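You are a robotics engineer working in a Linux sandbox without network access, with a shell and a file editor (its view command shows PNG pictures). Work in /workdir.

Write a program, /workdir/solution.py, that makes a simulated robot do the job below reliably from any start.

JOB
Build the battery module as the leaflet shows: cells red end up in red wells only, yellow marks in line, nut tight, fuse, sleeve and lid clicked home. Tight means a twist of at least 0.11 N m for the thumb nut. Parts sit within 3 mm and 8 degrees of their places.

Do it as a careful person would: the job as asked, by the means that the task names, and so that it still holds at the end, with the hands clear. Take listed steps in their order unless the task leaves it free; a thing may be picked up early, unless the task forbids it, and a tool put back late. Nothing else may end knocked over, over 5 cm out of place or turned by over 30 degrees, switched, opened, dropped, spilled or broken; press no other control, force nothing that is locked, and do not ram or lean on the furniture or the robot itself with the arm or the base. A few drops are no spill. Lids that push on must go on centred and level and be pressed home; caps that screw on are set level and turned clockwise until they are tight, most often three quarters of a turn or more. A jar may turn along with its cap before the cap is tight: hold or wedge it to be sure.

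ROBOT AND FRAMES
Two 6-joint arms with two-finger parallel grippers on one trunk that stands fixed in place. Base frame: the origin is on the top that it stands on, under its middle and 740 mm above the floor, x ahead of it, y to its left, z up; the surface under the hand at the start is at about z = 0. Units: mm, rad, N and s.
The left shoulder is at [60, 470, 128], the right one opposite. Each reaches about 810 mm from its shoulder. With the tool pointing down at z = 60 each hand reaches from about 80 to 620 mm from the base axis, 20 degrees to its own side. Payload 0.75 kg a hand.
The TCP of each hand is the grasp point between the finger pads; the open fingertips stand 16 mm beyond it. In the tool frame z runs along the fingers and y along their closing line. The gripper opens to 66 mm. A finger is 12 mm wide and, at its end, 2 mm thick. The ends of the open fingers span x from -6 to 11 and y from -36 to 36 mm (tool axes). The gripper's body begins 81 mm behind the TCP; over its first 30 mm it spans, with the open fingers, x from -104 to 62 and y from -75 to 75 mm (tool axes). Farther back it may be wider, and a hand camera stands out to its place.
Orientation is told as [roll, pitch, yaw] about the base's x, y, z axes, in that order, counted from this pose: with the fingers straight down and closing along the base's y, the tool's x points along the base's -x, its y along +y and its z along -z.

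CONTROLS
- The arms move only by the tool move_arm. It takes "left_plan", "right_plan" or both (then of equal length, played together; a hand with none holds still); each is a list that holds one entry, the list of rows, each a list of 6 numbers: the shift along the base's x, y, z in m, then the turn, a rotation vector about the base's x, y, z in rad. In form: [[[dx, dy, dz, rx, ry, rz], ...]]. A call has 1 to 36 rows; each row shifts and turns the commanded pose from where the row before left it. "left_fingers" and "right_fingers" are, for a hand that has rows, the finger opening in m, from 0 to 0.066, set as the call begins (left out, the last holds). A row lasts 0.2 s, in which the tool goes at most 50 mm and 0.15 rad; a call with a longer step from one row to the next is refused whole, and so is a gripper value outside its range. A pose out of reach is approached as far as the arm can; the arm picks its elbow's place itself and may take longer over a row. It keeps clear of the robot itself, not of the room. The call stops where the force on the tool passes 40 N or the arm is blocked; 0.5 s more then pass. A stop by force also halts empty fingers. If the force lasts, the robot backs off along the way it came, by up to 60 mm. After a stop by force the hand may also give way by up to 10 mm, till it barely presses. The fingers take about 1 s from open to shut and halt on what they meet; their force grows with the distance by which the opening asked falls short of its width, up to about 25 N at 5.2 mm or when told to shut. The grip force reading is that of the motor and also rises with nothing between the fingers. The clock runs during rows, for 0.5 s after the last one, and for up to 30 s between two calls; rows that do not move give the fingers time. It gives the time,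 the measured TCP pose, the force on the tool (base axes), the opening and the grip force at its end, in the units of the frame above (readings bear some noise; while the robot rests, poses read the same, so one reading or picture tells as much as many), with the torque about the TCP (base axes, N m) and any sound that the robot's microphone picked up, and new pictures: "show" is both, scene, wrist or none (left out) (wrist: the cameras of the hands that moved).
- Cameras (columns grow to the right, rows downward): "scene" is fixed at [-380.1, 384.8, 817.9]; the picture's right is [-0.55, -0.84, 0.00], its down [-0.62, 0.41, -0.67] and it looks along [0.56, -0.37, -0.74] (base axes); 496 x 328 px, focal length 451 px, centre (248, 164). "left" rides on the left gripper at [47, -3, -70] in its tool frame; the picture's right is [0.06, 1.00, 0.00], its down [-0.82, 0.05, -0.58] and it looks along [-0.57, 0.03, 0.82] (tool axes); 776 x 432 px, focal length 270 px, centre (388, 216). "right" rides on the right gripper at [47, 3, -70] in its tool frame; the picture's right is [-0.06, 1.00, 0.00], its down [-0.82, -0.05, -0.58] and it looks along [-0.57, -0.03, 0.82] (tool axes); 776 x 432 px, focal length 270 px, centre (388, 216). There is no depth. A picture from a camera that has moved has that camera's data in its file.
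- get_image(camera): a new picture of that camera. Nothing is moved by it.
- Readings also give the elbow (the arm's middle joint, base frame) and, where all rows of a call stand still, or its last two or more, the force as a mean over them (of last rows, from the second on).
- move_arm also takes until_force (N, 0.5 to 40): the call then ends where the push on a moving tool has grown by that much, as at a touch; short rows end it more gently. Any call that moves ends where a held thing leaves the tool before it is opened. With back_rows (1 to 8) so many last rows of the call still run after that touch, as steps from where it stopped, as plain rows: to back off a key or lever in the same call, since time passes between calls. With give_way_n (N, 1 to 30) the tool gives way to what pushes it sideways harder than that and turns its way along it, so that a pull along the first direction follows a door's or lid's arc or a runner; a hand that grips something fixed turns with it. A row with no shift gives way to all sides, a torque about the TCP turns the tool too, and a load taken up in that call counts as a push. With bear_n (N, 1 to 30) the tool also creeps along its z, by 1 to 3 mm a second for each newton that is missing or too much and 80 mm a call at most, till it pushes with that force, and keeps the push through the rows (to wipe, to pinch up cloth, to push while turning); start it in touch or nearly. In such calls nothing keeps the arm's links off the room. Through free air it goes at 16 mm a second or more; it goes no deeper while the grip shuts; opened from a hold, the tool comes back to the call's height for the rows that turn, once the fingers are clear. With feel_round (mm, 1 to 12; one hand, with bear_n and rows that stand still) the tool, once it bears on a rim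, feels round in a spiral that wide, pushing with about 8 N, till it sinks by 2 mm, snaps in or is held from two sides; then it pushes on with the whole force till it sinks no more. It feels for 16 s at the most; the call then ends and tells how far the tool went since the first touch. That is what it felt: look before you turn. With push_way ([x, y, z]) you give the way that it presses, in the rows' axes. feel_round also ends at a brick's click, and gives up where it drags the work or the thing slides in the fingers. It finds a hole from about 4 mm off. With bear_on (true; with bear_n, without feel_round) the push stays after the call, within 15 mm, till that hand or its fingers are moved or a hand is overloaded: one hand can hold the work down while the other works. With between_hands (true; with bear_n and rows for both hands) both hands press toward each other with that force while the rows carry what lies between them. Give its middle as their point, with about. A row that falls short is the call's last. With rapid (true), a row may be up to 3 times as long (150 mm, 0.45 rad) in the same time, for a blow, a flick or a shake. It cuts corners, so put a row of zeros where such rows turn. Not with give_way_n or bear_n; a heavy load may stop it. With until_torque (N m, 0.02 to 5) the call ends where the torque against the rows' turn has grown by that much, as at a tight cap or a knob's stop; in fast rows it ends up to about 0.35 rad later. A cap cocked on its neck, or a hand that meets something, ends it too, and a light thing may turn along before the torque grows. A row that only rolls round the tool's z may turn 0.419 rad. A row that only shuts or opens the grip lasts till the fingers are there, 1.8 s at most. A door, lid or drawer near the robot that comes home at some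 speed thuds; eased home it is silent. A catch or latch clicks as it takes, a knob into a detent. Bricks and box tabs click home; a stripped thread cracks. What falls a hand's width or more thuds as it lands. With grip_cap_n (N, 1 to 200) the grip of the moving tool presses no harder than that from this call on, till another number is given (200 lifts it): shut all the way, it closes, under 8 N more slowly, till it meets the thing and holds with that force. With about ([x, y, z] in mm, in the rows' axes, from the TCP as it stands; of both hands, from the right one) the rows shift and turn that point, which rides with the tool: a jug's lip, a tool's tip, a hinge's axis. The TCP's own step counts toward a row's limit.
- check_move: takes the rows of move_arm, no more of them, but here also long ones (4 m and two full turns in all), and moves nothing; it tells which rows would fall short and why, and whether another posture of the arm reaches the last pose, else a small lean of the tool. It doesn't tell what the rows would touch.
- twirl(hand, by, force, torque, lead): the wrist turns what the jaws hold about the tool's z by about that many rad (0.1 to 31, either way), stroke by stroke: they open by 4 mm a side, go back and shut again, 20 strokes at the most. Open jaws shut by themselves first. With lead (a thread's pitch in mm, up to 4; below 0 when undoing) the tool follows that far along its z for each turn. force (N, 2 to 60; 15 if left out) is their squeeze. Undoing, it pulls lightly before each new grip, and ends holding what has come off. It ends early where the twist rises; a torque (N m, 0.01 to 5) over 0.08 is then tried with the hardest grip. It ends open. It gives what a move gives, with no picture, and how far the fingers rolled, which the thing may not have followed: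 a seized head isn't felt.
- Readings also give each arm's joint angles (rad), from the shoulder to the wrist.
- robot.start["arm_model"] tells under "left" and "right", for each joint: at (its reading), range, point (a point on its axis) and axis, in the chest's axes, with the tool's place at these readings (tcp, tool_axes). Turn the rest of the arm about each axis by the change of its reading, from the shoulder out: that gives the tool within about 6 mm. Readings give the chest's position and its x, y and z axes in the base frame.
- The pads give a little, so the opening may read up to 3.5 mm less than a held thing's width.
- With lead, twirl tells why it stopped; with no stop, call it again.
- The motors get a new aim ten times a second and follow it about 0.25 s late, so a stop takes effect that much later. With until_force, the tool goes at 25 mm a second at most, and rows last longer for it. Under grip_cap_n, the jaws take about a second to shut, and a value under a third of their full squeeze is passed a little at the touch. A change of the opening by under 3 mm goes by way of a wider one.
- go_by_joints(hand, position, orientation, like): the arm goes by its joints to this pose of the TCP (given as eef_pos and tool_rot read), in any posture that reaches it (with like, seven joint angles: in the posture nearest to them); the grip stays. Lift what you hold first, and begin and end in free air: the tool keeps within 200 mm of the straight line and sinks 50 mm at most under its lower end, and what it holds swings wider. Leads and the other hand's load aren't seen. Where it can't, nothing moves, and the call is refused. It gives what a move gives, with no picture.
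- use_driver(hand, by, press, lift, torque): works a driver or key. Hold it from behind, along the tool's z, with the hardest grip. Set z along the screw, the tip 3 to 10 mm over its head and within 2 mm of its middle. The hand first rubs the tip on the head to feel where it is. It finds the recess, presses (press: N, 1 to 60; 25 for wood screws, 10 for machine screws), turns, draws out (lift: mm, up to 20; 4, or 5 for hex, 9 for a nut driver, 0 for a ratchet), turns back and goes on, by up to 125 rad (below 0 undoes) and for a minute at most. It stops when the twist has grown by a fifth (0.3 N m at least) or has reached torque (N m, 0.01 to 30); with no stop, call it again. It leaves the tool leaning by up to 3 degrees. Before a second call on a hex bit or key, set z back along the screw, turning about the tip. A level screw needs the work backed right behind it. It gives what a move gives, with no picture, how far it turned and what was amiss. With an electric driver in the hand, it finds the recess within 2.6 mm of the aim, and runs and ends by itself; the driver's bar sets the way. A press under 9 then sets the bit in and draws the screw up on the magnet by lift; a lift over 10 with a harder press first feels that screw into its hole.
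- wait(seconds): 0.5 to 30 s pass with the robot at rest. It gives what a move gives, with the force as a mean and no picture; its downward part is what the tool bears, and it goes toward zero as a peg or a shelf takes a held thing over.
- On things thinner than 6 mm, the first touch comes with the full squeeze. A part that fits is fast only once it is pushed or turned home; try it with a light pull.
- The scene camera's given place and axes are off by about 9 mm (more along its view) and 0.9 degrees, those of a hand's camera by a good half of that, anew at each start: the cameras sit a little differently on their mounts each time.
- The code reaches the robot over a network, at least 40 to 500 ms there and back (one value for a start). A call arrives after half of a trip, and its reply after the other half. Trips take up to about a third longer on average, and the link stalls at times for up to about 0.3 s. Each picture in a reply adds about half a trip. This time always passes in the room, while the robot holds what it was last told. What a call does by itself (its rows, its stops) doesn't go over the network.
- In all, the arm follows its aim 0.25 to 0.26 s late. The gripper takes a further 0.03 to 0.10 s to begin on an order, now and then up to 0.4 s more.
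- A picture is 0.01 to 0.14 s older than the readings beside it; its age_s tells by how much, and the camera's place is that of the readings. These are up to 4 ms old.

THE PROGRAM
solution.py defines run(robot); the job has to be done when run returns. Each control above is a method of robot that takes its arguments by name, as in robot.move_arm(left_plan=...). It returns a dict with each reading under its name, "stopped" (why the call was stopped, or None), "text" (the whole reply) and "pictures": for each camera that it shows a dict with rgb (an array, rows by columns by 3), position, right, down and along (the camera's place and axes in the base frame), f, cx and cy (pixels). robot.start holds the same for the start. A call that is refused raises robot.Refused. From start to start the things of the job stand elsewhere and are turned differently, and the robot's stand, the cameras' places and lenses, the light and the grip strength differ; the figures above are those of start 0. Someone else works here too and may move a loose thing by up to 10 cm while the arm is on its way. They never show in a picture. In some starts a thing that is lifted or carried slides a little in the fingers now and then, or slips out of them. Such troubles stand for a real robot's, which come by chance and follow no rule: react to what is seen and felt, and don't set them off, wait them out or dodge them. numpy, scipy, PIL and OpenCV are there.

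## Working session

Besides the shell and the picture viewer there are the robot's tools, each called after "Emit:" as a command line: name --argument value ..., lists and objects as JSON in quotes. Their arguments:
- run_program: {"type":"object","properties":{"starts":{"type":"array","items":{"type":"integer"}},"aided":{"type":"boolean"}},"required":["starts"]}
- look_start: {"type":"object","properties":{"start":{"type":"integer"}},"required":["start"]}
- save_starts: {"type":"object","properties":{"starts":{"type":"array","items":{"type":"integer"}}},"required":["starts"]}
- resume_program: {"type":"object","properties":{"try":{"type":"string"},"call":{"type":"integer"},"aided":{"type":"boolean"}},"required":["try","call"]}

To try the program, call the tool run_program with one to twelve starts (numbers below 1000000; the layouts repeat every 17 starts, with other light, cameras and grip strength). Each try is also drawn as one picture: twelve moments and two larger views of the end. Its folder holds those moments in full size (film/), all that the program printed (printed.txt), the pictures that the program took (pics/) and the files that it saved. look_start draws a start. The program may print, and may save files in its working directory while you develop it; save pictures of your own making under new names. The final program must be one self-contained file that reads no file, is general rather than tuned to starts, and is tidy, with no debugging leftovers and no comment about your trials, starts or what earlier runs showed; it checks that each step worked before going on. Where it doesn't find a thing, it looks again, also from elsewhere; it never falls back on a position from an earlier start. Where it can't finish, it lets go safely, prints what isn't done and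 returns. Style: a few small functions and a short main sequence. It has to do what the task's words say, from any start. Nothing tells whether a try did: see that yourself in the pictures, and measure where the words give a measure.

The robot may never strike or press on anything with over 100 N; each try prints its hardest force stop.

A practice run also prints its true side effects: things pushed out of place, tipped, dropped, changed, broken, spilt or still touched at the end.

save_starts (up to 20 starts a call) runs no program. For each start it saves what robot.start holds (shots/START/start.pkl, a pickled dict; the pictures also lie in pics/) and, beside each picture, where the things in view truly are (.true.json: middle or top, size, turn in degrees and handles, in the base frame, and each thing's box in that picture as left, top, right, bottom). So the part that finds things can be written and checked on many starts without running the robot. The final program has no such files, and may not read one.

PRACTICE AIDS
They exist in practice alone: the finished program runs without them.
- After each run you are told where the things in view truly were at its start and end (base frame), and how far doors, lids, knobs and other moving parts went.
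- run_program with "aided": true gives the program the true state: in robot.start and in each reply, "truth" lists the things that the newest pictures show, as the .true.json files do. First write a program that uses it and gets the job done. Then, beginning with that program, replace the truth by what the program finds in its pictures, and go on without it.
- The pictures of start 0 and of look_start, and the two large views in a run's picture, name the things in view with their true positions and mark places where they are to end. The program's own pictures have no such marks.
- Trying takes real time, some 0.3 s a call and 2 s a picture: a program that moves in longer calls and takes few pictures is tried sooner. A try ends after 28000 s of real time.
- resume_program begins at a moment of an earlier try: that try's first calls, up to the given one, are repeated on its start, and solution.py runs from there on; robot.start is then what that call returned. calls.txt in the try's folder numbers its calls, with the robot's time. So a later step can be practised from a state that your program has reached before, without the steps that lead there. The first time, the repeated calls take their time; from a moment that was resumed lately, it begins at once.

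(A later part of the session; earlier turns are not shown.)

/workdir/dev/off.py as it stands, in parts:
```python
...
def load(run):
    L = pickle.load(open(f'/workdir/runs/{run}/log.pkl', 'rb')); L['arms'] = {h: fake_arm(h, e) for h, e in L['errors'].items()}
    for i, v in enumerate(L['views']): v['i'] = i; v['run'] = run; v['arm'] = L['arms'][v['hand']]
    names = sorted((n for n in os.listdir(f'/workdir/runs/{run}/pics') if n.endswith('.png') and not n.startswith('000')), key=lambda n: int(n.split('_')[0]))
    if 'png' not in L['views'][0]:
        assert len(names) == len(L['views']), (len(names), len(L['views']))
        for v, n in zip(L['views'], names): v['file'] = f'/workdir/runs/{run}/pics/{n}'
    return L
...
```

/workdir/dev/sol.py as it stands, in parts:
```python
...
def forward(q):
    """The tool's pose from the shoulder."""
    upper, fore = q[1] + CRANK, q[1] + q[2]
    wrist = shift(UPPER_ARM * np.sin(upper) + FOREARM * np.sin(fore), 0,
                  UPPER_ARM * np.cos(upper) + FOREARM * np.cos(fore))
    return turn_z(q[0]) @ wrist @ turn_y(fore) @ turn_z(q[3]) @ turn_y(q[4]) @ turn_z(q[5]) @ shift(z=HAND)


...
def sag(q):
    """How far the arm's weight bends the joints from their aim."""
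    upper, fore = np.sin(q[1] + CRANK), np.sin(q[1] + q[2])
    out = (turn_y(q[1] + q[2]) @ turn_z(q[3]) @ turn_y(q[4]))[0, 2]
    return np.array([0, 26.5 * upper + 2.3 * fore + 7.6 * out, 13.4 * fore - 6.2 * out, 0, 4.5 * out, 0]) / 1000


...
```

```bash
cd /workdir/runs/053_start76 && awk '/^== step 14/{p=1} p' notes.txt | grep -v ' fit ' | cut -c1-170 | tail -n 110 | head -110; grep '^truth' notes.txt | tail -3
```

```text
  712 r glide      [244.2  -0.  173.5  -0.8 -16.2  88.5] F [ 4.4  7.9 10.2] w 9.7  
  713 r glide      [244.2   0.6 173.5  -0.9 -16.5  88.5] F [ 2.7  6.4 13.1] w 9.7  {'heard': 'snap'}
  714 r ease       [244.2   0.6 173.5  -0.9 -16.5  88.5] F [0.4 2.2 7.8] w 9.7  
  715 r ease       [244.1   0.4 173.5  -0.9 -16.5  88.5] F [-0.2 -1.2  4.3] w 9.5  {'heard': 'pop'}
  716 r ease       [243.7  -0.  173.4  -0.8 -16.2  88.5] F [ 0.  -2.2  1.9] w 9.5  
  717 r grip       [241.1  -1.3 173.6  -1.  -15.6  89. ] F [-3.3 -5.3  0.9] w 17.4  
  718 r let_go     [242.5  -4.7 192.4  -0.8 -14.3  89.3] F [ -5.7 -13.4  -5.3] w 17.6  
  719 r let_go     [241.9  -4.3 218.1  -0.6 -14.3  89.5] F [ -5.7 -12.8  -6.4] w 66.0  
  720 r travel     [320.   -5.6 203.9  -0.6 -14.8  88.9] F [ -8.1 -13.6  -5.8] w 27.9  
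  721 r glide      [320.3  -2.1 198.3  -0.9 -15.4  88.9] F [5.  6.4 4.6] w 27.9  
  722 r glide      [320.1  -2.4 194.8  -0.8 -15.3  88.8] F [5.1 7.  4.6] w 27.9  
  723 r glide      [319.6  -2.8 189.4  -0.6 -15.1  88.7] F [4.4 7.  3.8] w 27.9  
  724 r glide      [320.3  -2.  184.4  -0.7 -15.3  88.7] F [3.8 6.8 4. ] w 27.9  
  725 r glide      [320.1  -2.5 179.4  -0.6 -15.   88.8] F [ 5.5 10.   3.7] w 27.9  
  726 r glide      [320.1  -2.6 175.   -0.6 -15.1  88.6] F [ 5.2 11.   4.5] w 27.9  
  727 r glide      [320.2  -2.5 174.9  -0.6 -15.1  88.6] F [ 5.3 11.1  5.4] w 27.9  
  728 r glide      [320.2  -2.4 174.7  -0.8 -15.4  88.6] F [ 5.6 12.4  6.7] w 27.9  
  729 r glide      [320.   -2.6 174.8  -0.8 -15.6  88.6] F [ 6.9 12.7  7.4] w 27.9  
  730 r glide      [320.   -2.6 174.8  -0.8 -15.9  88.6] F [ 5.8 12.   8.7] w 27.9  
  731 r glide      [320.1  -2.5 174.8  -0.8 -15.9  88.6] F [4.2 6.8 6.6] w 28.2  
  732 r glide      [320.2  -2.3 174.7  -1.  -16.   88.6] F [5.  7.2 8.5] w 28.2  
  733 r glide      [320.6  -2.3 174.6  -0.7 -16.2  88.5] F [ 4.3  7.9 10. ] w 28.2  
  734 r grip       [321.   -2.1 174.5  -0.9 -16.5  88.5] F [1.  5.  5.3] w 8.8  
  735 r glide      [321.3  -1.9 174.5  -1.  -16.5  88.5] F [ 5.   6.9 11.1] w 8.8  
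  736 r glide      [321.1  -1.9 174.4  -1.4 -16.9  88.4] F [ 6.   7.6 13.1] w 8.8  
  737 r glide      [321.   -2.  174.4  -1.6 -17.1  88.5] F [ 5.5  9.  14.5] w 8.8  
  738 r glide      [321.1  -1.8 174.4  -1.6 -17.2  88.5] F [ 4.5  5.6 14.1] w 8.8  
  739 r glide      [321.3  -1.8 174.3  -1.9 -17.7  88.4] F [ 3.3  7.1 16.2] w 8.8  
  740 r glide      [321.2  -1.8 174.3  -1.9 -17.9  88.5] F [ 4.2  6.3 18. ] w 8.8  
  741 r glide      [321.2  -1.8 174.2  -2.3 -18.2  88.5] F [ 3.   4.5 19.5] w 8.8  
  742 r glide      [321.3  -1.7 174.2  -2.4 -18.4  88.6] F [ 2.3  4.2 19.8] w 8.8  
  743 r glide      [321.4  -1.6 174.1  -2.5 -18.6  88.5] F [ 3.1  3.3 21.1] w 8.8  
  744 r glide      [321.4  -1.7 174.   -2.7 -18.9  88.6] F [ 2.9  4.6 21.8] w 8.8  
  745 r glide      [321.4  -1.5 173.9  -2.9 -19.2  88.6] F [ 4.1  5.4 25.2] w 8.8  
  746 r glide      [321.5  -1.6 173.9  -2.8 -19.3  88.7] F [-0.5  2.4 22.6] w 8.8  
  747 r glide      [321.7  -1.3 173.8  -3.  -19.7  88.7] F [ 4.1  4.8 28.3] w 8.8  {'heard': 'snap'}
  748 r ease       [320.7  -1.9 173.7  -2.9 -19.5  88.7] F [-0.4 -2.3 15.1] w 8.8  
  749 r ease       [320.5  -2.  173.8  -2.7 -19.1  88.7] F [-1.8 -4.1 11.4] w 9.0  
  750 r ease       [320.4  -2.3 173.8  -2.5 -18.8  88.6] F [-1.6 -3.9  8.7] w 9.0  
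  751 r ease       [320.3  -2.5 173.9  -2.3 -18.4  88.5] F [-2.3 -5.3  7.5] w 9.0  
  752 r ease       [320.4  -2.5 173.9  -2.1 -18.   88.5] F [-2.3 -4.5  6.3] w 9.0  
  753 r ease       [320.2  -2.8 173.9  -2.  -17.9  88.5] F [-0.9 -0.6  6.2] w 9.0  
  754 r ease       [320.3  -3.  174.   -2.  -17.6  88.4] F [-3.2 -6.3  3.4] w 9.0  
  755 r grip       [321.7  -4.8 173.8  -1.8 -17.2  88.3] F [-0.4 -2.9  4.8] w 15.6  {'heard': 'pop'}
  756 r let_go     [318.4  -8.9 184.3  -0.5 -15.   88.8] F [ -7.8 -12.1  -5.1] w 16.1  
  757 r let_go     [318.3  -9.5 211.6  -0.7 -15.2  89.3] F [ -8.6 -14.   -7.4] w 66.0  
  758 r travel     [ 301.7 -449.5  245.7   -0.5  -17.3    0.4] F [5.  2.5 4.7] w 66.0  
  759 l travel     [281.4   6.  207.7  -0.  -15.4 -91.6] F [-3.8  6.4 -1.1] w 22.2  
  760 l glide      [283.1   1.6 204.2   0.3 -15.9 -91.6] F [ 2.6 -2.2  4. ] w 22.2  
  761 l glide      [283.3   1.9 201.    0.2 -15.8 -91.5] F [ 2.7 -4.4  4. ] w 22.2  
  762 l glide      [281.5   2.6 194.2  -0.  -15.4 -91.5] F [ 5.3 -8.4  3.4] w 22.2  
  763 l glide      [280.7   2.4 187.7  -0.1 -15.3 -91.5] F [ 5.  -9.7  3.2] w 22.2  
  764 l glide      [281.7   2.8 182.9   0.1 -15.4 -91.9] F [ 3.8 -8.2  3.9] w 22.2  
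  765 l glide      [281.4   3.1 177.5   0.  -15.3 -91.8] F [ 5.7 -8.5  3.7] w 22.2  
  766 l glide      [281.7   2.1 176.5   0.3 -15.5 -91.8] F [ 3.8 -5.6  3. ] w 22.2  
  767 l glide      [281.9   2.7 174.8   0.1 -15.5 -92. ] F [ 2.9 -7.3  3.8] w 22.2  
  768 l glide      [280.7   1.9 174.8   0.3 -15.5 -92. ] F [-1.   3.1  0.5] w 22.2  
  769 l glide      [281.1   1.4 173.7   0.1 -15.7 -92. ] F [ 2.9 -7.7  5.6] w 22.2  
  770 l glide      [281.2   1.4 173.6   0.2 -15.9 -92. ] F [  3.7 -10.3   7.8] w 22.2  
  771 l glide      [281.2   1.6 173.6   0.3 -16.  -92.1] F [  4.9 -10.7   7.8] w 22.2  
  772 l glide      [281.2   1.6 173.6   0.1 -16.1 -92.1] F [ 3.4 -7.8  6.4] w 22.2  
  773 l glide      [281.2   1.7 173.6   0.3 -16.4 -92.1] F [  3.4 -11.    7.8] w 22.2  
  774 l glide      [281.3   1.9 173.6   0.3 -16.5 -92.2] F [  3.6 -10.4   8.2] w 22.2  
  775 l glide      [281.4   2.  173.7   0.3 -16.6 -92.2] F [  3.2 -10.2   9.5] w 22.2  
  776 l grip       [283.    3.4 174.    0.4 -16.6 -92.2] F [ 0.8 -4.2  6.8] w 6.8  
  777 l glide      [282.9   3.7 174.    0.5 -16.8 -92.2] F [  4.7 -10.    9.6] w 6.8  
  778 l glide      [282.9   3.8 174.    0.8 -17.2 -92.2] F [ 2.7 -5.4 10.3] w 6.8  
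  779 l glide      [283.    3.5 173.9   0.7 -17.3 -92.2] F [ 1.7 -5.3 14.5] w 6.8  
  780 l glide      [283.1   3.4 173.8   0.9 -17.5 -92.2] F [ 0.9 -3.5 17. ] w 6.8  
  781 l glide      [283.1   3.2 173.8   1.1 -17.7 -92.2] F [ 2.2 -2.  17.9] w 6.8  
  782 l glide      [283.1   3.1 173.8   1.2 -17.9 -92.2] F [ 0.9 -1.3 20.8] w 6.8  
  783 l glide      [283.1   3.2 173.7   1.2 -18.4 -92.5] F [-1.2 -2.  23. ] w 6.8  
  784 l glide      [283.1   3.1 173.7   1.3 -18.5 -92.5] F [ 1.  -1.1 22.8] w 6.8  
  785 l glide      [283.    3.1 173.7   1.5 -18.8 -92.5] F [ 0.8 -0.4 25.8] w 6.8  
  786 l ease       [282.9   3.3 173.7   1.5 -18.7 -92.5] F [-2.7  6.3 15. ] w 6.8  
  787 l ease       [282.9   3.2 173.7   1.2 -18.5 -92.4] F [-3.5  6.7 11.3] w 6.8  
  788 l ease       [282.8   3.3 173.7   1.1 -18.2 -92.3] F [-2.8  6.5  8. ] w 6.8  
  789 l ease       [282.8   3.4 173.8   0.8 -17.9 -92.2] F [-3.4  5.7  5.5] w 6.8  
  790 l ease       [282.7   3.8 173.8   0.8 -17.5 -92.2] F [-3.3  7.3  2.7] w 6.8  
  791 l grip       [283.5   3.6 174.2   0.7 -17.7 -92. ] F [-1.4  2.3  0.1] w 13.9  
  792 l let_go     [281.8   8.2 185.9  -0.1 -15.3 -92.3] F [-6.3 11.9 -3.8] w 13.9  
  793 l let_go     [283.    7.9 210.7   0.1 -15.3 -92.6] F [-7.2 11.3 -6. ] w 65.6  
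  794 l travel     [320.7   7.3 206.1  -0.4  14.9  88.1] F [-8.1 10.7 -4.3] w 28.6  
  795 l glide      [320.2   5.3 201.2  -0.5  15.   88.6] F [ 6.4 -7.4  4.2] w 28.6  
  796 l glide      [320.1   6.  194.6  -0.3  14.7  88.7] F [  5.8 -10.6   4.1] w 28.6  
  797 l glide      [320.4   5.4 191.3  -0.5  14.8  88.7] F [ 4.9 -8.7  4.2] w 28.6  
  798 l glide      [320.6   5.6 186.7  -0.3  14.8  88.8] F [ 5.9 -9.8  4. ] w 28.6  
  799 l glide      [320.1   5.8 180.1  -0.2  14.5  88.9] F [  8.4 -12.4   2.8] w 28.6  
  800 l glide      [320.4   5.2 178.9  -0.3  14.8  89. ] F [ 6.7 -8.7  2.3] w 28.6  
  801 l glide      [322.4   6.8 172.4  -0.3  14.9  88.9] F [  7.6 -13.5   5.9] w 28.6  
  802 l glide      [321.4   6.4 172.2  -0.5  14.9  88.9] F [ 5.7 -6.4  3.4] w 28.4  
  803 l glide      [320.6   5.2 172.5  -0.6  15.2  88.9] F [ 7.6 -9.4  5.4] w 28.4  
  804 l glide      [319.7   5.  172.   -0.5  15.2  88.9] F [  7.1 -10.2   6.4] w 28.6  
  805 l glide      [319.3   5.4 171.9  -0.5  15.2  89. ] F [ 2.9 -6.5  5.8] w 28.6  
  806 l glide      [319.5   5.3 171.7  -0.4  15.4  89. ] F [  6.  -10.4   8.8] w 28.6  
  807 l glide      [319.6   5.3 171.7  -0.5  15.7  88.9] F [ 4.8 -9.5  9.1] w 28.6  
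  808 l grip       [320.2   5.5 172.   -0.5  15.9  88.8] F [ 3.  -6.   7.7] w 9.9  
  809 l glide      [320.7   5.2 171.7  -0.7  16.   88.8] F [ 4.1 -4.8 10.2] w 9.9  
  810 l glide      [320.9   5.3 171.6  -0.9  16.3  88.8] F [ 5.2 -6.2 12.6] w 9.9  
  811 l glide      [320.9   5.4 171.6  -1.1  16.5  88.8] F [ 4.1 -5.5 11.9] w 9.9  
  812 l glide      [320.8   5.7 171.6  -1.3  16.8  88.8] F [ 4.  -5.3 14.4] w 9.9  
  813 l glide      [320.8   6.1 171.8  -1.5  17.   88.8] F [ 3.3 -3.1 16.1] w 9.9  {'heard': 'snap'}
  814 l ease       [320.4   6.6 171.9  -1.3  16.8  88.8] F [-3.4  8.1  5.3] w 9.9  
  815 l ease       [320.5   6.3 171.9  -1.1  16.5  88.8] F [-4.6 10.4  4. ] w 9.9  
  816 l ease       [320.4   6.4 171.9  -1.1  16.4  88.8] F [-4.4  9.3  2.9] w 9.9  
  817 l grip       [323.4   7.  172.5  -1.3  16.7  89.1] F [ 5.8 -7.5  3.5] w 17.8  
  818 l let_go     [319.1   9.5 186.4  -0.3  14.8  88.3] F [-8.8 13.1 -4. ] w 17.8  
  819 l let_go     [319.6   8.2 211.2  -0.3  15.2  88.3] F [-7.8 12.7 -6.5] w 65.8  
  820 l travel     [303.9 450.5 250.2   0.  -17.2  -0.1] F [ 4.7 -1.5  4.6] w 65.8  
peak MB 257 cpu 86
truth [([283.0, -30.0, 148.0], -93.0, 1, [136.0, 160.0])]
truth [([286.0, -1.0, 105.0], -90.0, 0, [38.0, 173.0])]
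truth [([284.0, 0.0, 173.0], 89.0, 1, [165.0, 181.0])]
```

```bash
cd /workdir/runs/053_start85 && grep -E '^truth|^== |^PLAN|heard|level' notes.txt | cut -c1-190 | sed -n '28,75p'
```

```text
   level 16.2 offset [0 0] miss [ 0.6 -0.9] True
truth [([256.0, -62.0, 60.0], -84.0, 180, [25.0, 95.0])]
== step 7 link plate 397
PLAN 397 0.5 0s right link plate build [  86. -183.   33.    0.   -0.  103.] [243. -47. 119.  -0.  -0.   1.]
   level 0.4 offset [0 0] miss [0.3 0.8] True
truth [([235.0, -50.0, 110.0], -90.0, 0, [85.0, 135.0])]
== step 8 pillar 430
PLAN 430 0.5 1s right pillar build [ 193. -216.   21.    0.    0.   58.] [219. -49. 119.  -0.  -0.   1.]
   level 0.7 offset [0 0] miss [0.2 1.1] True
truth [([213.0, -51.0, 107.0], 0.0, 0, [99.0, 115.0])]
== step 9 pillar 463
PLAN 463 1.5 0s right pillar build [347.  54.  22.   0. -15.  62.] [265. -50. 119.  -0. -15. 151.]
   level 0.2 offset [0 0] miss [1.  1.8] True
truth [([255.0, -53.0, 107.0], -124.0, 1, [99.0, 115.0])]
== step 10 control board 503
PLAN 503 1.5 0s right control board build [ 320. -420.   18.   -2.   -1.   18.] [240. -53. 131.  -0.  -0.  90.]
   level 0.8 offset [0 0] miss [0.2 1.4] True
truth [([232.0, -53.0, 123.0], -92.0, 0, [115.0, 130.0])]
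== step 11 thumb nut 538
PLAN 538 5.4 0s right thumb nut build [ 131. -332.   26.    0.    0.   28.] [240. -53. 155.  -0.  -0.  60.]
PLAN 539 6.2 0s right thumb nut build [ 131. -332.   26.    0.    0.   28.] [240. -53. 155.  -0.  -0.  90.]
PLAN 540 4.7 2s right thumb nut RELAY [ 132. -329.   26.    0.   15.   73.] [ 152. -203.   26.   -0.   15.   90.]
PLAN 563 0.4 0s right thumb nut build [ 151. -206.   27.    0.    0.   75.] [240. -53. 155.   0.  -0.  30.]
   level -0.6 offset [0 0] miss [1.7 0.7] True
truth [([231.0, -53.0, 151.0], 112.0, 2, [141.0, 162.0])]
== step 12 fuse 678
PLAN 678 2.8 0s right fuse build [ 456. -178.   28.   -0.  -15. -108.] [237. -82. 151.  -0. -15.  89.]
   level -0.0 offset [0 0] miss [1.3 2.5] False
   level 0.1 offset [0 0] miss [1.2 2.2] False
   level -0.6 offset [0.5 0. ] miss [1.3 2. ] False
   level -0.5 offset [-0.5  0.4] miss [0.8 2.1] False
   level 0.1 offset [ 0.1 -0.8] miss [1. 1.] False
   level 2.4 offset [0.6 0.7] miss [1.6 0.5] False
   level 0.0 offset [-1.1 -0.2] miss [1.8 0.7] False
   level -0.1 offset [ 1.  -0.7] miss [0.6 1.2] False
   level 0.5 offset [-0.4  1.3] miss [0.6 0.8] False
   level 0.2 offset [-0.7 -1.3] miss [1.5 1. ] False
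  883 r ease       [176.6  80.7  64.2  -1.  -11.7  88.9] F [-2.9 -7.5  7.4] w 13.0  {'heard': 'snap'}
PLAN 888 3.0 0s left fuse build [177.  83.  64.   0. -14. -90.] [241. -68. 151.   0. -15. -94.]
   level -0.7 offset [0 0] miss [-0.  -1.8] False
   level -0.9 offset [0 0] miss [ 0.4 -1.9] False
   level -0.6 offset [0.5 0. ] miss [ 0.2 -2.4] False
   level -1.3 offset [-0.5  0.4] miss [ 0.1 -2.2] False
   level -1.1 offset [ 0.1 -0.8] miss [ 0.1 -1.4] False
   level -1.6 offset [0.6 0.7] miss [-0.1 -2.2] False
   level -1.5 offset [-1.1 -0.2] miss [ 0.3 -2. ] False
```

```bash
cd /workdir/runs/053_start85 && awk '/^== step 12/{p=1} p' notes.txt | cut -c1-170 | sed -n '14,88p'
```

```text
  690 r travel     [237.9 -79.2 187.7  -0.4 -12.3  90.3] F [4.2 8.8 1.9] w 13.1  
  691 r travel     [237.1 -79.6 181.   -0.5 -12.4  90.8] F [1.3 3.  3.3] w 13.1  
    v147 fit FUSE 0.72 n33 [236.9 -79.9 153.7  -1.9  -0.2  -0.2] d [ -0.1  -0.1  -0.3 -35.8   6.   16.9]
    v147 fit JIG 0.89 n105 [242.6 -48.4  -0.2   0.1   0.1   1.1] d [-1.  -0.  -0.2  1.   1.1 -0.1]
    v147 fit BOARD 0.88 n228 [241.  -51.8 115.5   0.2  -0.   -0.7] d [ 1.7 -0.   0.1  0.1 -0.1 10.7]
  693 r line_up    [240.2 -79.3 175.1  -0.8 -14.1  90.7] F [5.4 9.7 1. ] w 13.1  
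    v148 fit FUSE 0.73 n36 [240.  -78.7 147.9  -0.4   0.1   0.3] d [-0.2  0.1 -0.1 -3.3 10.  12.3]
    v148 fit JIG 0.89 n113 [242.7 -48.4  -0.1   0.1   0.1   1.1] d [-1.  -0.  -0.1  1.3  1.  -0.6]
    v148 fit BOARD 0.91 n222 [241.1 -51.9 115.7   0.2  -0.1  -0.7] d [ 0.1 -0.   0.1  0.2 -0.2  2.1]
  695 r glide      [240.3 -79.1 171.8  -1.  -14.4  90.7] F [2.9 7.2 1.8] w 13.1  
  696 r glide      [240.5 -80.7 167.4  -1.  -14.3  90.8] F [3.3 8.  1.5] w 13.1  
  697 r glide      [240.2 -80.6 164.   -1.1 -14.6  90.8] F [3.1 5.4 1.8] w 13.1  
    v149 fit FUSE 0.80 n41 [239.8 -79.  136.6  -0.2  -0.    0.9] d [-0.1  0.3 -0.4 -5.4  3.2  9. ]
    v149 fit JIG 0.88 n112 [242.5 -48.2  -0.1   0.1  -0.    1.1] d [-1.1  0.2 -0.1  0.9 -0.6 -0.8]
    v149 fit BOARD 0.85 n180 [240.9 -51.6 115.6   0.2  -0.2  -0.6] d [0.2 0.1 0.  0.  0.  0.9]
  699 r glide      [240.1 -80.3 163.3  -1.1 -14.9  90.9] F [0.6 4.1 3.5] w 13.1  
  700 r glide      [240.3 -80.3 161.6  -1.1 -15.   90.9] F [-0.9  2.9  3.2] w 13.1  
  701 r glide      [240.8 -80.8 159.6  -1.3 -14.9  90.9] F [1.2 3.6 3.3] w 13.1  
  702 r glide      [240.  -81.  157.3  -1.3 -15.   90.9] F [2.1 1.8 2.9] w 13.1  
  703 r glide      [240.1 -79.5 156.2  -1.4 -15.5  91. ] F [1.8 2.6 5.5] w 13.1  
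  704 r glide      [240.4 -79.5 155.3  -1.3 -15.7  90.9] F [2.2 6.  6.1] w 13.1  
  705 r glide      [239.7 -80.5 155.   -1.2 -15.5  91. ] F [3.8 6.9 2.8] w 13.1  
  706 r glide      [240.6 -79.7 153.6  -1.4 -16.   91.2] F [0.1 4.2 7.8] w 13.1  
  707 r glide      [240.5 -79.6 152.3  -1.6 -16.4  91.2] F [ 1.1  3.6 11.1] w 13.1  
  708 r glide      [240.9 -79.7 151.8  -1.9 -17.1  91.3] F [ 0.8 -0.2 16.4] w 13.1  
  709 r glide      [241.  -78.7 151.8  -2.1 -17.6  91.3] F [ 0.2 -1.  20.5] w 13.1  
  710 r glide      [241.5 -78.2 151.5  -2.3 -18.1  91.3] F [ 0.9 -0.2 25.5] w 13.1  
   level -0.0 offset [0 0] miss [1.3 2.5] False
  711 r insert     [237.9 -85.8 151.4  -1.3 -15.7  91.2] F [-2.8 -5.8  1.8] w 13.1  
  712 r line_up    [239.6 -82.8 172.4  -1.5 -14.7  89.8] F [-1.2 -4.5 -5.1] w 13.1  
    v150 fit FUSE 0.60 n29 [239.6 -81.3 144.7   0.1  -0.6   1.3] d [-0.   0.2 -0.   3.5 -2.7 25.7]
    v150 fit JIG 0.88 n114 [242.5 -48.4  -0.1   0.1   0.1   1.1] d [-1.1  0.  -0.1  0.9  1.2 -0.6]
    v150 fit BOARD 0.08 n19 [240.9 -52.3 115.6   0.2  -0.1  -1. ] d [-0.2 -0.6 -0.   0.   0.  -7.5]
  714 r glide      [240.7 -81.  168.9  -1.9 -15.6  89.8] F [2.1 1.8 1.7] w 13.1  
  715 r glide      [241.2 -80.7 166.4  -2.1 -15.9  89.7] F [0.7 1.2 3.5] w 13.1  
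  716 r glide      [241.  -80.4 164.6  -2.1 -15.9  89.7] F [0.4 1.  3.2] w 13.1  
    v151 fit FUSE 0.77 n36 [241.4 -76.4 137.7   6.6  -1.5   0.5] d [ 0.2  2.1  0.7 94.8 -6.4 -9.3]
    v151 fit JIG 0.87 n110 [242.8 -48.4  -0.2   0.    0.    1. ] d [-0.9 -0.  -0.2  0.6  0.6 -1.3]
    v151 fit BOARD 0.05 n12 [241.1 -51.8 115.5   0.2  -0.1  -0.7] d [-0.2 -0.1 -0.   0.  -0.  -0.7]
  718 r glide      [239.8 -81.8 162.1  -1.9 -15.6  89.9] F [1.6 4.4 2.4] w 13.1  
  719 r glide      [239.9 -82.8 160.   -1.9 -15.4  90.1] F [0.6 3.8 1.9] w 13.1  
  720 r glide      [240.5 -83.6 158.2  -1.9 -15.4  90.2] F [0.6 3.5 2. ] w 13.1  
  721 r glide      [239.9 -83.6 154.5  -2.  -15.6  90.1] F [2.4 3.7 1.9] w 13.1  
  722 r glide      [239.6 -83.9 153.7  -2.  -15.7  90.1] F [1.  2.1 2.4] w 13.1  
  723 r glide      [240.  -82.5 151.8  -2.2 -16.2  90.1] F [1.4 2.2 6.7] w 13.0  
  724 r glide      [240.  -81.4 151.5  -2.4 -17.   90.4] F [ 0.5  1.3 14. ] w 13.0  
  725 r glide      [240.2 -81.5 151.4  -2.6 -17.5  90.6] F [ 0.3  1.7 15.3] w 13.0  
  726 r glide      [240.5 -82.  151.1  -2.8 -18.   90.6] F [-0.3  1.5 18.4] w 13.0  
  727 r glide      [240.9 -81.4 150.9  -3.1 -18.6  90.7] F [-0.8  0.  22. ] w 13.0  
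  728 r glide      [241.1 -81.5 150.8  -3.5 -19.2  90.8] F [ 1.2  1.7 25.3] w 13.0  
   level 0.1 offset [0 0] miss [1.2 2.2] False
  729 r insert     [239.  -87.3 151.1  -2.5 -16.9  90.9] F [-3.1 -3.6  4.6] w 13.1  
  730 r line_up    [240.9 -81.8 170.9  -1.   -9.1  88.5] F [-4.6 -9.2 -4.3] w 13.1  
    v152 fit FUSE 0.69 n31 [241.1 -80.6 143.6  -0.1  -1.2  -2. ] d [  0.4  -0.   -0.1  -0.7 -14.5 -29.4]
    v152 fit JIG 0.84 n135 [242.5 -48.6  -0.    0.    0.1   1.1] d [-1.1 -0.2 -0.   0.2  1.7  0.3]
    v152 fit BOARD 0.34 n68 [243.3 -47.3 115.8   0.1  -0.   -0.2] d [ 2.1  4.5  0.  -0.2 -0.   5.5]
  732 r glide      [241.3 -79.1 167.8  -1.4  -9.8  88.6] F [ 0.6 -0.4  2.2] w 13.1  
  733 r glide      [240.9 -79.6 165.4  -1.3  -9.7  88.7] F [1.7 1.2 3. ] w 13.1  
  734 r glide      [240.4 -80.8 163.6  -1.2  -9.5  88.5] F [1.8 4.3 2. ] w 13.0  
    v153 fit FUSE 0.66 n31 [240.5 -79.9 136.1   0.3  -1.5  -2.6] d [ 0.1 -0.1  0.2  0.7 -2.2 -9.9]
    v153 fit JIG 0.81 n130 [242.3 -48.7  -0.2   0.    0.    1.1] d [-1.3 -0.3 -0.2  0.2  0.8 -0.3]
    v153 fit BOARD 0.41 n73 [242.1 -50.2 115.5   0.1  -0.1  -1.1] d [ 1.2  1.8  0.  -0.1 -0.  -8.7]
  736 r glide      [241.2 -79.6 160.6  -1.1  -9.2  88.5] F [-5.4 -8.1 -3.6] w 13.0  
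  737 r glide      [241.4 -77.7 159.3  -1.4  -9.7  88.7] F [2.5 3.7 3.1] w 13.1  
  738 r glide      [240.9 -79.1 156.4  -1.3  -9.5  88.6] F [2.4 5.2 2.1] w 13.0  
  739 r glide      [240.8 -78.8 153.4  -1.4  -9.7  88.7] F [0.  3.8 2.8] w 13.0  
  740 r glide      [241.3 -77.9 151.3  -1.5 -10.2  89. ] F [1.2 3.4 6.8] w 13.0  
  741 r glide      [241.8 -77.4 151.   -1.6 -10.5  89. ] F [ 1.1  4.4 12.7] w 13.0  
  742 r glide      [241.6 -77.6 151.   -1.8 -11.1  89. ] F [ 0.9  3.2 14.5] w 13.0  
  743 r glide      [241.8 -77.7 150.8  -2.  -11.6  89.1] F [ 0.3  2.1 17. ] w 13.0  
  744 r glide      [242.  -77.2 150.8  -2.2 -12.   89.1] F [ 1.1  0.2 20.5] w 13.0  
  745 r glide      [242.2 -77.1 150.6  -2.4 -12.5  89.1] F [ 1.8  0.5 23.1] w 13.0  
  746 r glide      [242.3 -76.9 150.4  -2.7 -13.2  89.1] F [ 2.2  1.4 27.7] w 13.0  
   level -0.6 offset [0.5 0. ] miss [1.3 2. ] False
  747 r insert     [238.8 -82.2 151.2  -1.7 -10.8  89.1] F [-2.3 -5.2  3.9] w 13.0  
```

```bash
cd /workdir/runs/053_start85 && head -c 1500 printed.txt; echo; sed -n '700,722p' calls.txt | cut -c1-260
```

```text
call budget spent in step 12

700 1322.7 s move_arm
701 1323.8 s move_arm
702 1325.2 s move_arm
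703 1326.3 s move_arm
704 1327.5 s move_arm
705 1328.7 s move_arm
706 1330.0 s move_arm
707 1331.4 s move_arm
708 1332.8 s move_arm
709 1334.2 s move_arm
710 1335.5 s move_arm
711 1337.7 s move_arm
712 1339.7 s move_arm
713 1339.9 s get_image
714 1342.3 s move_arm
715 1343.6 s move_arm
716 1344.8 s move_arm
717 1345.0 s get_image
718 1347.2 s move_arm
719 1348.4 s move_arm
720 1349.6 s move_arm
721 1350.9 s move_arm
722 1352.1 s move_arm
```

```bash
cd /workdir/runs && for d in 053_start7[6-9] 053_start8[0-467] ; do echo "-- $d"; awk '/^== step 12/{p=1} /^== step 13/{p=0} p' $d/notes.txt | grep -v ' fit ' | grep -B3 -A1 "heard" | cut -c1-130 | head -6; done
```

```text
-- 053_start76
  597 r glide      [279.2 -34.5 159.4  -0.8 -18.8  86.6] F [3.1 7.2 9.3] w 12.8  
  598 r glide      [279.5 -34.5 158.3  -0.8 -18.9  86.6] F [3.4 8.7 8.5] w 12.8  
  599 r glide      [279.5 -34.1 157.3  -1.  -19.4  86.5] F [ 2.5  5.9 11.4] w 12.8  
  600 r glide      [279.9 -34.  154.4  -1.2 -19.6  86.5] F [ 1.4  3.8 10.4] w 12.8  {'heard': 'snap'}
   level -0.9 offset [0 0] miss [0.5 0.9] True
-- 053_start77
  652 r glide      [190.1 -76.5 155.3   0.4  -1.3  92.4] F [0.3 6.  8.3] w 13.1  
  653 r glide      [190.2 -76.6 155.2   0.4  -1.4  92.5] F [0.5 4.1 7.7] w 13.1  
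  654 r glide      [190.4 -76.6 153.5   0.2  -1.8  92.5] F [ 0.9  5.8 10.3] w 13.1  
  655 r glide      [190.3 -76.5 150.2   0.1  -1.9  92.5] F [-0.3  5.2 12.9] w 13.1  {'heard': 'snap'}
   level -1.3 offset [0 0] miss [-0.3  0.9] True
-- 053_start78
  634 r glide      [280.5 -26.4 154.8  -0.5  -0.7  87.5] F [3.5 9.3 9. ] w 12.7  
  635 r glide      [280.6 -26.3 154.3  -0.5  -0.7  87.5] F [ 4.6 10.   8.5] w 12.7  
  636 r glide      [280.8 -26.5 153.2  -0.6  -1.   87.5] F [ 3.5  9.8 11. ] w 12.7  
  637 r glide      [280.9 -26.5 150.5  -0.7  -1.3  87.6] F [ 1.6  6.7 10. ] w 12.7  {'heard': 'snap'}
   level -0.0 offset [0 0] miss [-0.2  0.3] True
-- 053_start79
  679 r glide      [282.4 -78.3 158.1  -0.1  -1.2  90. ] F [ 0.6 -1.   4.9] w 12.8  
  680 r glide      [282.4 -78.1 157.   -0.1  -1.4  89.9] F [2.2 1.5 7.8] w 12.8  
  681 r glide      [282.3 -78.3 155.7  -0.1  -1.4  89.9] F [3.6 3.4 9.7] w 12.8  
  682 r glide      [282.5 -78.1 152.9  -0.2  -1.4  89.9] F [1.8 2.3 9.9] w 12.8  {'heard': 'snap'}
   level 0.4 offset [0 0] miss [0.3 0.1] True
-- 053_start80
  690 r glide      [287.  -78.2 155.6   0.2  -3.   90. ] F [2.7 4.1 7. ] w 13.0  
  691 r glide      [287.1 -78.1 155.4   0.   -3.   89.9] F [5.4 4.6 8. ] w 13.0  
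  692 r glide      [287.  -77.7 154.4  -0.2  -3.4  89.8] F [ 4.5  2.9 11.4] w 13.0  
  693 r glide      [286.9 -77.7 151.2  -0.3  -3.6  89.7] F [ 4.5  3.3 11.2] w 13.0  {'heard': 'snap'}
   level -0.6 offset [0 0] miss [0.6 0. ] True
-- 053_start81
  616 r glide      [237.  -33.1 156.6  -2.4 -30.6  91.7] F [-1.3  0.5  8.6] w 12.8  
  617 r glide      [237.1 -33.5 154.7  -2.4 -30.7  91.8] F [-0.5  2.4  9.1] w 12.8  
  618 r glide      [237.  -33.8 152.4  -2.5 -31.   91.8] F [-0.1  2.6  9.3] w 12.8  
  619 r glide      [237.3 -33.3 151.1  -2.6 -31.2  91.8] F [-1.4  0.5 12. ] w 12.8  {'heard': 'snap'}
   level -0.3 offset [0 0] miss [0.1 1.1] True
-- 053_start82
  674 r glide      [281.  -80.1 155.8  -1.7  -3.2  87.4] F [4.8 7.4 6. ] w 12.8  
  675 r glide      [280.5 -80.4 155.6  -1.7  -3.4  87.4] F [5.8 9.3 7.1] w 12.8  
  676 r glide      [280.6 -80.  154.3  -2.   -3.8  87.3] F [ 5.   6.5 10.3] w 12.8  
  677 r glide      [280.5 -80.  151.4  -2.1  -3.9  87.2] F [ 4.5  2.6 10.3] w 12.8  {'heard': 'snap'}
   level -0.5 offset [0 0] miss [ 0.8 -0.1] True
-- 053_start83
  619 r glide      [283.8  61.6 152.8   0.6 -32.7  87.5] F [ 5.8 10.2  7.4] w 12.9  
  620 r glide      [283.3  61.2 151.8   0.3 -33.1  87.6] F [5.9 8.9 8.8] w 12.9  
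  621 r glide      [283.2  61.7 149.7  -0.  -33.6  88.4] F [ 2.2  2.8 11.4] w 12.9  
  622 r glide      [283.6  62.5 148.   -0.1 -34.1  88.6] F [ 2.7  3.3 13.9] w 12.9  {'heard': 'snap'}
   level -1.4 offset [0 0] miss [0.1 1.3] True
-- 053_start84
  642 r glide      [281.8  23.9 155.5  -0.8 -17.6  90.7] F [6.1 9.2 7.1] w 13.0  
  643 r glide      [282.   24.  154.3  -1.  -17.9  90.7] F [5.  7.6 8.8] w 13.0  
  644 r glide      [282.   23.8 153.8  -1.2 -18.3  90.5] F [4.9 6.  9.8] w 13.0  
  645 r glide      [282.   23.7 150.7  -1.2 -18.4  90.5] F [3.7 4.8 9.5] w 13.0  {'heard': 'snap'}
   level -1.2 offset [0 0] miss [ 0.4 -0.1] True
-- 053_start86
  674 r glide      [288.1  20.9 154.2  -2.4 -17.4  87. ] F [5.4 7.9 8. ] w 13.0  
  675 r glide      [287.8  20.8 153.8  -2.7 -17.7  87.1] F [4.4 7.  8.7] w 13.0  
  676 r glide      [288.3  20.8 151.4  -2.8 -18.1  87. ] F [2.  4.  9.3] w 13.0  
  677 r glide      [288.4  21.  149.7  -2.9 -18.4  87.1] F [ 2.5  3.8 12. ] w 13.0  {'heard': 'snap'}
   level -0.9 offset [0 0] miss [0.5 0.2] True
-- 053_start87
  669 r glide      [291.9  15.9 155.2  -1.7 -18.6  89.1] F [4.6 9.6 7.6] w 13.0  
  670 r glide      [292.1  16.  154.4  -2.  -19.1  89.1] F [ 2.9  6.2 10.3] w 13.0  
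  671 r glide      [292.3  16.4 152.1  -2.1 -19.4  89.1] F [1.5 4.  9.4] w 13.0  
  672 r glide      [292.3  16.  150.7  -2.2 -19.5  89.1] F [ 3.2  5.4 12.7] w 13.0  {'heard': 'snap'}
   level -1.3 offset [0 0] miss [0.3 0.2] True
```

```bash
cd /workdir/runs/053_start83 && awk '/^== step 13/{p=1} /^== step 14/{p=0} p' notes.txt | grep -v ' fit [JF]' | awk '/level/{n++} n>=1' | cut -c1-135 | grep -B9 'level' | head -70
```

```text
   level 36.4 offset [0 0] miss [-0.4  0. ] True
--
  678 l glide      [318.2 125.9 151.8   0.1 -32.2 -52.3] F [-2.2  0.6  9.2] w 3.4  
  679 l glide      [319.3 124.4 151.4   0.2 -33.1 -52.4] F [ 1.2 -0.9 11. ] w 3.7  
  680 l glide      [320.7 124.4 151.4   0.1 -33.9 -52.3] F [ 1.4 -3.3  9.4] w 3.7  
  681 l glide      [321.  124.7 151.1   0.2 -34.3 -52.1] F [ 1.8 -0.1 15.8] w 3.7  
  682 l glide      [320.5 125.2 151.1   0.3 -34.9 -52. ] F [ 2.9 -2.8 16.2] w 3.7  
  683 l glide      [320.4 125.  150.9   0.3 -35.6 -51.8] F [ 3.8 -2.  18.8] w 3.7  
  684 l glide      [321.1 124.4 150.4   0.3 -36.4 -51.8] F [ 3.  -0.5 19.8] w 4.1  
  685 l glide      [320.9 124.5 150.2   0.3 -37.1 -51.6] F [ 4.5 -2.5 24.8] w 4.1  
  686 l glide      [320.7 124.4 150.    0.3 -37.7 -51.6] F [ 2.5 -0.7 26.6] w 4.4  
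   level -2.0 offset [0 0] miss [ 3.  -2.2] False
--
  696 l glide      [319.8 124.4 149.8   0.8 -32.  -53.6] F [-1.4 -0.8  7.9] w 3.7  
  697 l glide      [321.1 123.5 149.4   1.1 -32.8 -53.7] F [0.3 0.5 8.5] w 3.7  
  698 l glide      [321.9 122.8 149.2   1.2 -33.3 -53.6] F [ 2.6  0.7 10.5] w 3.7  
  699 l glide      [321.6 123.1 149.1   1.2 -34.1 -53.5] F [ 0.   1.4 15.3] w 4.1  
  700 l glide      [321.2 123.  149.    1.2 -34.7 -53.5] F [ 1.1  0.9 16.9] w 4.1  
  701 l glide      [321.6 122.6 148.9   1.3 -35.2 -53.4] F [ 0.7  2.4 20.2] w 4.1  
  702 l glide      [321.7 122.6 148.7   1.4 -35.9 -53.6] F [ 2.  -0.7 21.3] w 4.4  
  703 l glide      [321.9 122.6 148.5   1.4 -36.6 -53.5] F [ 1.3  0.1 23.6] w 4.4  
  704 l glide      [322.  122.8 148.2   1.3 -37.2 -53.4] F [ 3.2 -1.2 28.4] w 4.4  
   level -1.8 offset [0 0] miss [ 2.7 -2.1] False
--
  715 l glide      [318.4 127.8 151.1   0.8 -32.8 -51.5] F [-0.7 -1.1  3.2] w 3.7  
  716 l glide      [318.7 127.7 148.8   0.8 -32.7 -51.7] F [-3.3  0.2  6.8] w 3.7  
  717 l glide      [320.  126.9 148.4   0.8 -33.4 -51.5] F [-1.3  1.5  9.7] w 3.7  
  718 l glide      [320.8 126.5 148.1   1.  -33.9 -51.3] F [ 0.1  0.  14.2] w 4.1  
  719 l glide      [320.3 126.5 148.    0.9 -34.4 -51.3] F [ 0.3  1.9 17.7] w 4.1  
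  720 l glide      [320.4 126.  147.7   1.  -35.  -51.1] F [-1.7  1.7 22.1] w 4.1  
  721 l glide      [320.5 125.5 147.7   1.  -35.5 -51.3] F [-0.9  2.2 21.9] w 4.1  
  722 l glide      [321.4 124.9 147.7   1.  -36.2 -51.4] F [ 0.2  2.3 24.7] w 4.4  
  723 l glide      [321.3 124.7 147.7   1.  -36.6 -51.4] F [-0.8  0.7 27.3] w 4.4  
   level -0.5 offset [1. 0.] miss [ 2.5 -3. ] False
--
  732 l glide      [315.7 127.4 151.5   1.9 -32.8 -50.6] F [ 2.3 -1.1  2.7] w 3.7  
  733 l glide      [315.4 127.5 148.8   1.9 -33.  -50.5] F [1.7 0.2 5.5] w 3.7  
  734 l glide      [316.3 127.4 148.4   2.1 -33.4 -50.4] F [2.9 0.3 8.5] w 3.7  
  735 l glide      [316.5 126.9 148.1   2.  -34.1 -50.4] F [ 0.8 -0.4 12.4] w 4.1  
  736 l glide      [316.4 126.8 148.1   2.  -34.6 -50.3] F [ 1.7  1.4 16.2] w 4.1  
  737 l glide      [316.8 126.4 147.9   1.9 -35.2 -50.1] F [ 1.5  1.5 19.3] w 4.1  
  738 l glide      [317.3 126.1 147.6   1.8 -35.9 -49.9] F [ 0.   3.3 24.1] w 4.4  
  739 l glide      [317.6 126.1 147.5   1.8 -36.6 -50. ] F [ 1.9  1.1 26.3] w 4.4  
  740 l glide      [317.8 125.2 147.6   1.7 -37.1 -49.8] F [ 2.   0.1 27.9] w 4.4  
   level -0.8 offset [-0.9  0.9] miss [ 2.9 -2.5] False
--
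  745 l glide      [319.1 122.  160.9   1.6 -31.8 -51.4] F [ 0.8 -1.2  3.9] w 3.7  
  746 l glide      [319.3 121.9 159.4   1.6 -31.8 -51.4] F [-0.7 -1.1  3.1] w 3.7  
    v139 fit SLEEVE 0.89 n99 [283.9  96.3  37.9  -0.3   0.8   0. ] d [-0.2  0.4 -0.1 -1.3  1.4  7.5]
    v139 fit SLEEVE 0.89 n99 [283.9  96.4  37.8  -0.3   0.8   0.1] d [ 0.   0.1 -0.   0.2  0.1  0.4]
  748 l glide      [319.3 122.9 157.8   1.6 -31.6 -51.4] F [ 0.  -1.9  2.9] w 3.7  
  749 l glide      [319.5 124.3 154.8   1.7 -31.6 -51.4] F [-0.8 -1.9  2.4] w 3.7  
  750 l glide      [319.5 124.2 153.1   1.8 -31.6 -51.1] F [1.5 0.8 3.5] w 3.7  
  751 l glide      [318.8 123.8 150.3   1.8 -31.6 -51.1] F [ 1.  -0.1  3.1] w 3.7  
  752 l glide      [318.3 123.4 147.2   1.7 -31.6 -51.1] F [-3.9  2.7  9.3] w 3.7  {'heard': 'snap'}
   level -0.1 offset [ 0.1 -1.6] miss [-0.8  0.1] True
```

```bash
cd /workdir/dev && cat > a1.py <<'E'
"""a1.py RUN first last: commanded vs measured"""
import sys, pickle, numpy as np
from sol import forward, sag
np.set_printoptions(suppress=True, precision=1, linewidth=170)
L = pickle.load(open(f'/workdir/runs/{sys.argv[1]}/log.pkl', 'rb'))
for c, h, name, qa, q, slack, F, T, st in L['moves']:
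    if int(sys.argv[2]) <= c <= int(sys.argv[3]):
        print(c, h[0], f'{name:8}', forward(q)[:3, 3], 'lead', (forward(qa + sag(qa)) - forward(q))[:3, 3], 'dq', (qa + sag(qa) - q) * 1000, 'F', np.array(F))
E
python a1.py 053_start76 700 719; python a1.py 053_start76 726 757 | awk 'NR%2==1 || NR>27'; echo; python a1.py 053_start85 699 712
```

```text
700 r travel   [182.9 471.3  78.8] lead [ 1.2  1.2 -5.7] dq [ -4.9  24.4 -21.9   9.5  22.8   6.8] F [ 0.6 -0.5  2.3]
701 r glide    [186.7 472.1  72. ] lead [ 3.1  0.3 -3.9] dq [ -9.7  18.9 -18.6  11.1  17.8  -4.6] F [-1.7 -1.4  2.1]
702 r glide    [187.1 472.9  69.3] lead [-2.   1.  -5.3] dq [  1.8  16.4 -11.    6.7  15.8   7.1] F [2.9 2.7 5.3]
703 r glide    [186.9 472.4  65. ] lead [-3.2  0.8 -3.8] dq [ 3.6 12.7 -9.7  7.1 16.3  7.8] F [2.5 4.1 4.6]
704 r glide    [184.9 472.5  59.4] lead [-2.3  0.5 -2.3] dq [  2.3  10.1 -10.3   6.   15.9   8.9] F [3.8 5.4 4.2]
705 r glide    [185.3 473.   55.1] lead [ 1.3 -1.5 -4.1] dq [-7.4 11.3 -6.7 10.2 15.1 -4. ] F [1.  3.9 3.4]
706 r glide    [184.8 472.2  49.2] lead [ 1.7 -1.2 -2.8] dq [ -8.2  11.3 -10.4  10.8  16.9  -4. ] F [1.8 5.1 3.6]
707 r glide    [185.7 473.3  47.6] lead [ 1.2 -2.  -5.7] dq [-7.9 12.4 -3.5 11.2 14.4 -4.5] F [0.2 1.6 3.8]
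708 r glide    [185.6 472.7  46. ] lead [-0.2 -1.7 -3.6] dq [-4.9  8.6 -4.  10.3 15.3 -0.9] F [0.9 2.4 4.2]
709 r glide    [185.2 472.6  45.2] lead [-2.4 -0.9 -3.8] dq [ 0.3  8.2 -2.8  8.9 14.2  4.4] F [4.1 8.3 8.1]
710 r glide    [185.3 472.9  45.2] lead [ 0.2 -2.3 -5.8] dq [-5.8  9.2  2.1 10.  10.5 -2.2] F [2.6 8.  9.1]
711 r grip     [186.8 473.4  45.3] lead [-1.3 -2.8 -5.9] dq [-1.1 11.5 -2.8  3.5 21.7  3.2] F [2.4 9.2 7.6]
712 r glide    [186.4 473.1  45.3] lead [-2.  -2.8 -9.5] dq [ 1.  17.9 -2.1  0.9 23.4  5.4] F [ 4.4  7.9 10.2]
713 r glide    [186.4 473.8  45.3] lead [ -0.8  -3.7 -13.3] dq [-2.2 21.6  3.9  2.2 19.1  1.1] F [ 2.7  6.4 13.1]
714 r ease     [186.4 473.8  45.3] lead [ -0.8  -3.6 -10. ] dq [-2.2 20.7 -5.6  2.  29.7  1.7] F [0.4 2.2 7.8]
715 r ease     [186.3 473.6  45.3] lead [-0.7 -3.3 -7.8] dq [ -2.3  20.9 -13.3   1.9  37.1   2. ] F [-0.2 -1.2  4.3]
716 r ease     [185.9 473.1  45.2] lead [-0.2 -2.8 -5.7] dq [ -2.4  19.6 -17.6   1.2  38.3   2.6] F [ 0.  -2.2  1.9]
717 r grip     [183.4 471.9  45.4] lead [ 2.3 -1.6 -5.9] dq [ -8.7  20.7 -16.8   8.7  27.2   2. ] F [-3.3 -5.3  0.9]
718 r let_go   [185.1 468.3  64.2] lead [1.3 1.9 1.8] dq [ -6.   14.5 -29.2  13.3  23.2   7. ] F [ -5.7 -13.4  -5.3]
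719 r let_go   [184.6 468.7  89.9] lead [2.3 2.1 1.1] dq [ -6.2  17.2 -30.9   9.3  20.9   8.6] F [ -5.7 -12.8  -6.4]
726 r glide    [262.2 470.2  46.5] lead [ 0.9 -1.1  1.7] dq [ -5.1   7.6 -19.5   6.9  23.9   2.2] F [ 5.2 11.   4.5]
728 r glide    [262.3 470.4  46.2] lead [ 0.4 -1.3 -1. ] dq [ -4.3  10.2 -15.6   6.3  22.7   2.3] F [ 5.6 12.4  6.7]
730 r glide    [262.  470.2  46.2] lead [ 1.4 -1.6 -4.2] dq [ -5.1  17.6 -18.6   3.3  26.8   1.5] F [ 5.8 12.   8.7]
732 r glide    [262.2 470.5  46.2] lead [ 1.4 -2.1 -7.5] dq [-6.3 17.6 -7.8  5.2 18.  -1. ] F [5.  7.2 8.5]
734 r grip     [263.  470.7  45.9] lead [ 0.6 -2.6 -8.6] dq [-2.9 19.9 -9.5 -1.8 24.1  3.6] F [1.  5.  5.3]
736 r glide    [263.  471.   45.9] lead [ -4.   -1.4 -14. ] dq [ 4.4 23.9  0.3  1.3 21.1  7.3] F [ 6.   7.6 13.1]
738 r glide    [263.  471.1  45.9] lead [ -4.2  -1.8 -18.9] dq [ 4.4 28.5  8.3  1.2 15.1  7. ] F [ 4.5  5.6 14.1]
740 r glide    [263.1 471.1  45.8] lead [ -3.6  -2.9 -23.4] dq [ 2.6 36.8  7.3  0.4 20.8  5.1] F [ 4.2  6.3 18. ]
742 r glide    [263.1 471.2  45.7] lead [ -4.5  -3.  -28.3] dq [ 3.6 44.2  9.7  1.7 21.8  7.1] F [ 2.3  4.2 19.8]
744 r glide    [263.2 471.3  45.6] lead [ -5.2  -3.7 -33.2] dq [ 3.9 50.2 14.5  2.2 21.4  5.7] F [ 2.9  4.6 21.8]
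746 r glide    [263.2 471.4  45.4] lead [ -1.8  -6.7 -37.9] dq [-4.2 53.8 23.2  1.6 16.2 -1.5] F [-0.5  2.4 22.6]
748 r ease     [262.4 471.1  45.2] lead [ -4.8  -4.5 -32.3] dq [ 3.4 55.2  1.5 -1.  39.2  9.1] F [-0.4 -2.3 15.1]
750 r ease     [262.2 470.7  45.3] lead [ -4.5  -3.9 -24.3] dq [ 3.1 45.3 -6.7 -0.1 44.1  8. ] F [-1.6 -3.9  8.7]
752 r ease     [262.2 470.4  45.4] lead [ -4.4  -3.4 -18.9] dq [ 3.3 34.  -3.5  0.5 36.7  7.6] F [-2.3 -4.5  6.3]
753 r ease     [262.1 470.1  45.4] lead [ -4.3  -3.1 -16.7] dq [ 3.1 33.6 -9.8  1.4 41.6  7.7] F [-0.9 -0.6  6.2]
754 r ease     [262.2 469.9  45.5] lead [ -4.3  -2.8 -14.7] dq [ 2.5 29.7 -9.   4.1 39.2  5. ] F [-3.2 -6.3  3.4]
755 r grip     [263.6 468.1  45.3] lead [ -5.7  -1.  -14.5] dq [ 6.2 28.4 -6.4  4.9 31.6  5.8] F [-0.4 -2.9  4.8]
756 r let_go   [260.6 463.8  55.7] lead [2.  1.4 0.8] dq [ -3.9  16.5 -30.5   5.3  22.8   6. ] F [ -7.8 -12.1  -5.1]
757 r let_go   [260.6 463.2  83. ] lead [ 2.5  2.8 -1.6] dq [ -3.7  26.3 -39.3   5.9  24.6  11.3] F [ -8.6 -14.   -7.4]

699 r glide    [176.5 374.6  29.3] lead [ 1.2 -2.5 -0.2] dq [-8.7 -3.3  5.3  7.   2.  -3.7] F [0.6 4.1 3.5]
700 r glide    [176.7 374.6  27.6] lead [ 1.1 -2.8 -1. ] dq [-8.4 -2.7  7.   6.   1.4 -3.3] F [-0.9  2.9  3.2]
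701 r glide    [177.2 374.1  25.6] lead [ 0.7 -2.7 -1.5] dq [-8.4 -2.4  8.6  8.7 -0.2 -4.8] F [1.2 3.6 3.3]
702 r glide    [176.5 373.9  23.3] lead [-1.8 -1.1 -1.8] dq [-0.1 -0.9  7.2  5.9 -0.2  4.5] F [2.1 1.8 2.9]
703 r glide    [176.7 375.3  22.1] lead [-1.9 -2.3 -3.1] dq [-0.7  2.6  6.   4.3  7.2  3.8] F [1.8 2.6 5.5]
704 r glide    [177.  375.4  21.2] lead [ 0.7 -4.6 -3.5] dq [-8.1  1.6  8.   1.5  8.8 -3. ] F [2.2 6.  6.1]
705 r glide    [176.3 374.4  21. ] lead [ 0.8 -5.  -1.2] dq [-8.5 -3.9  7.7  0.5 10.4 -0.4] F [3.8 6.9 2.8]
706 r glide    [177.3 375.2  19.5] lead [ 0.4 -5.3 -7.6] dq [-7.2  6.  15.5 -0.1  2.2  1.7] F [0.1 4.2 7.8]
707 r glide    [177.3 375.3  18.1] lead [  0.2  -5.9 -11.6] dq [-7.7 12.8 19.5  0.3 -0.4 -2.2] F [ 1.1  3.6 11.1]
708 r glide    [177.7 375.2  17.4] lead [ -0.4  -6.3 -16.2] dq [-6.3 23.4 20.1 -1.9  1.9 -0. ] F [ 0.8 -0.2 16.4]
709 r glide    [178.  376.2  17.3] lead [ -4.   -6.5 -20.2] dq [ 1.6 26.9 28.2 -2.7 -1.8  4.6] F [ 0.2 -1.  20.5]
710 r glide    [178.5 376.7  16.9] lead [ -5.3  -7.9 -23.8] dq [ 3.2 30.1 35.3 -3.5 -3.6  4.2] F [ 0.9 -0.2 25.5]
711 r insert   [174.3 369.2  17.3] lead [-1.3  0.  -3.6] dq [ 3.3 10.6 -3.1 -1.7  7.7 13.5] F [-2.8 -5.8  1.8]
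712 r line_up  [175.8 372.   38.2] lead [-0.3  3.1  6.9] dq [  5.   -4.7 -15.7  -2.1   5.5  13.8] F [-1.2 -4.5 -5.1]
```

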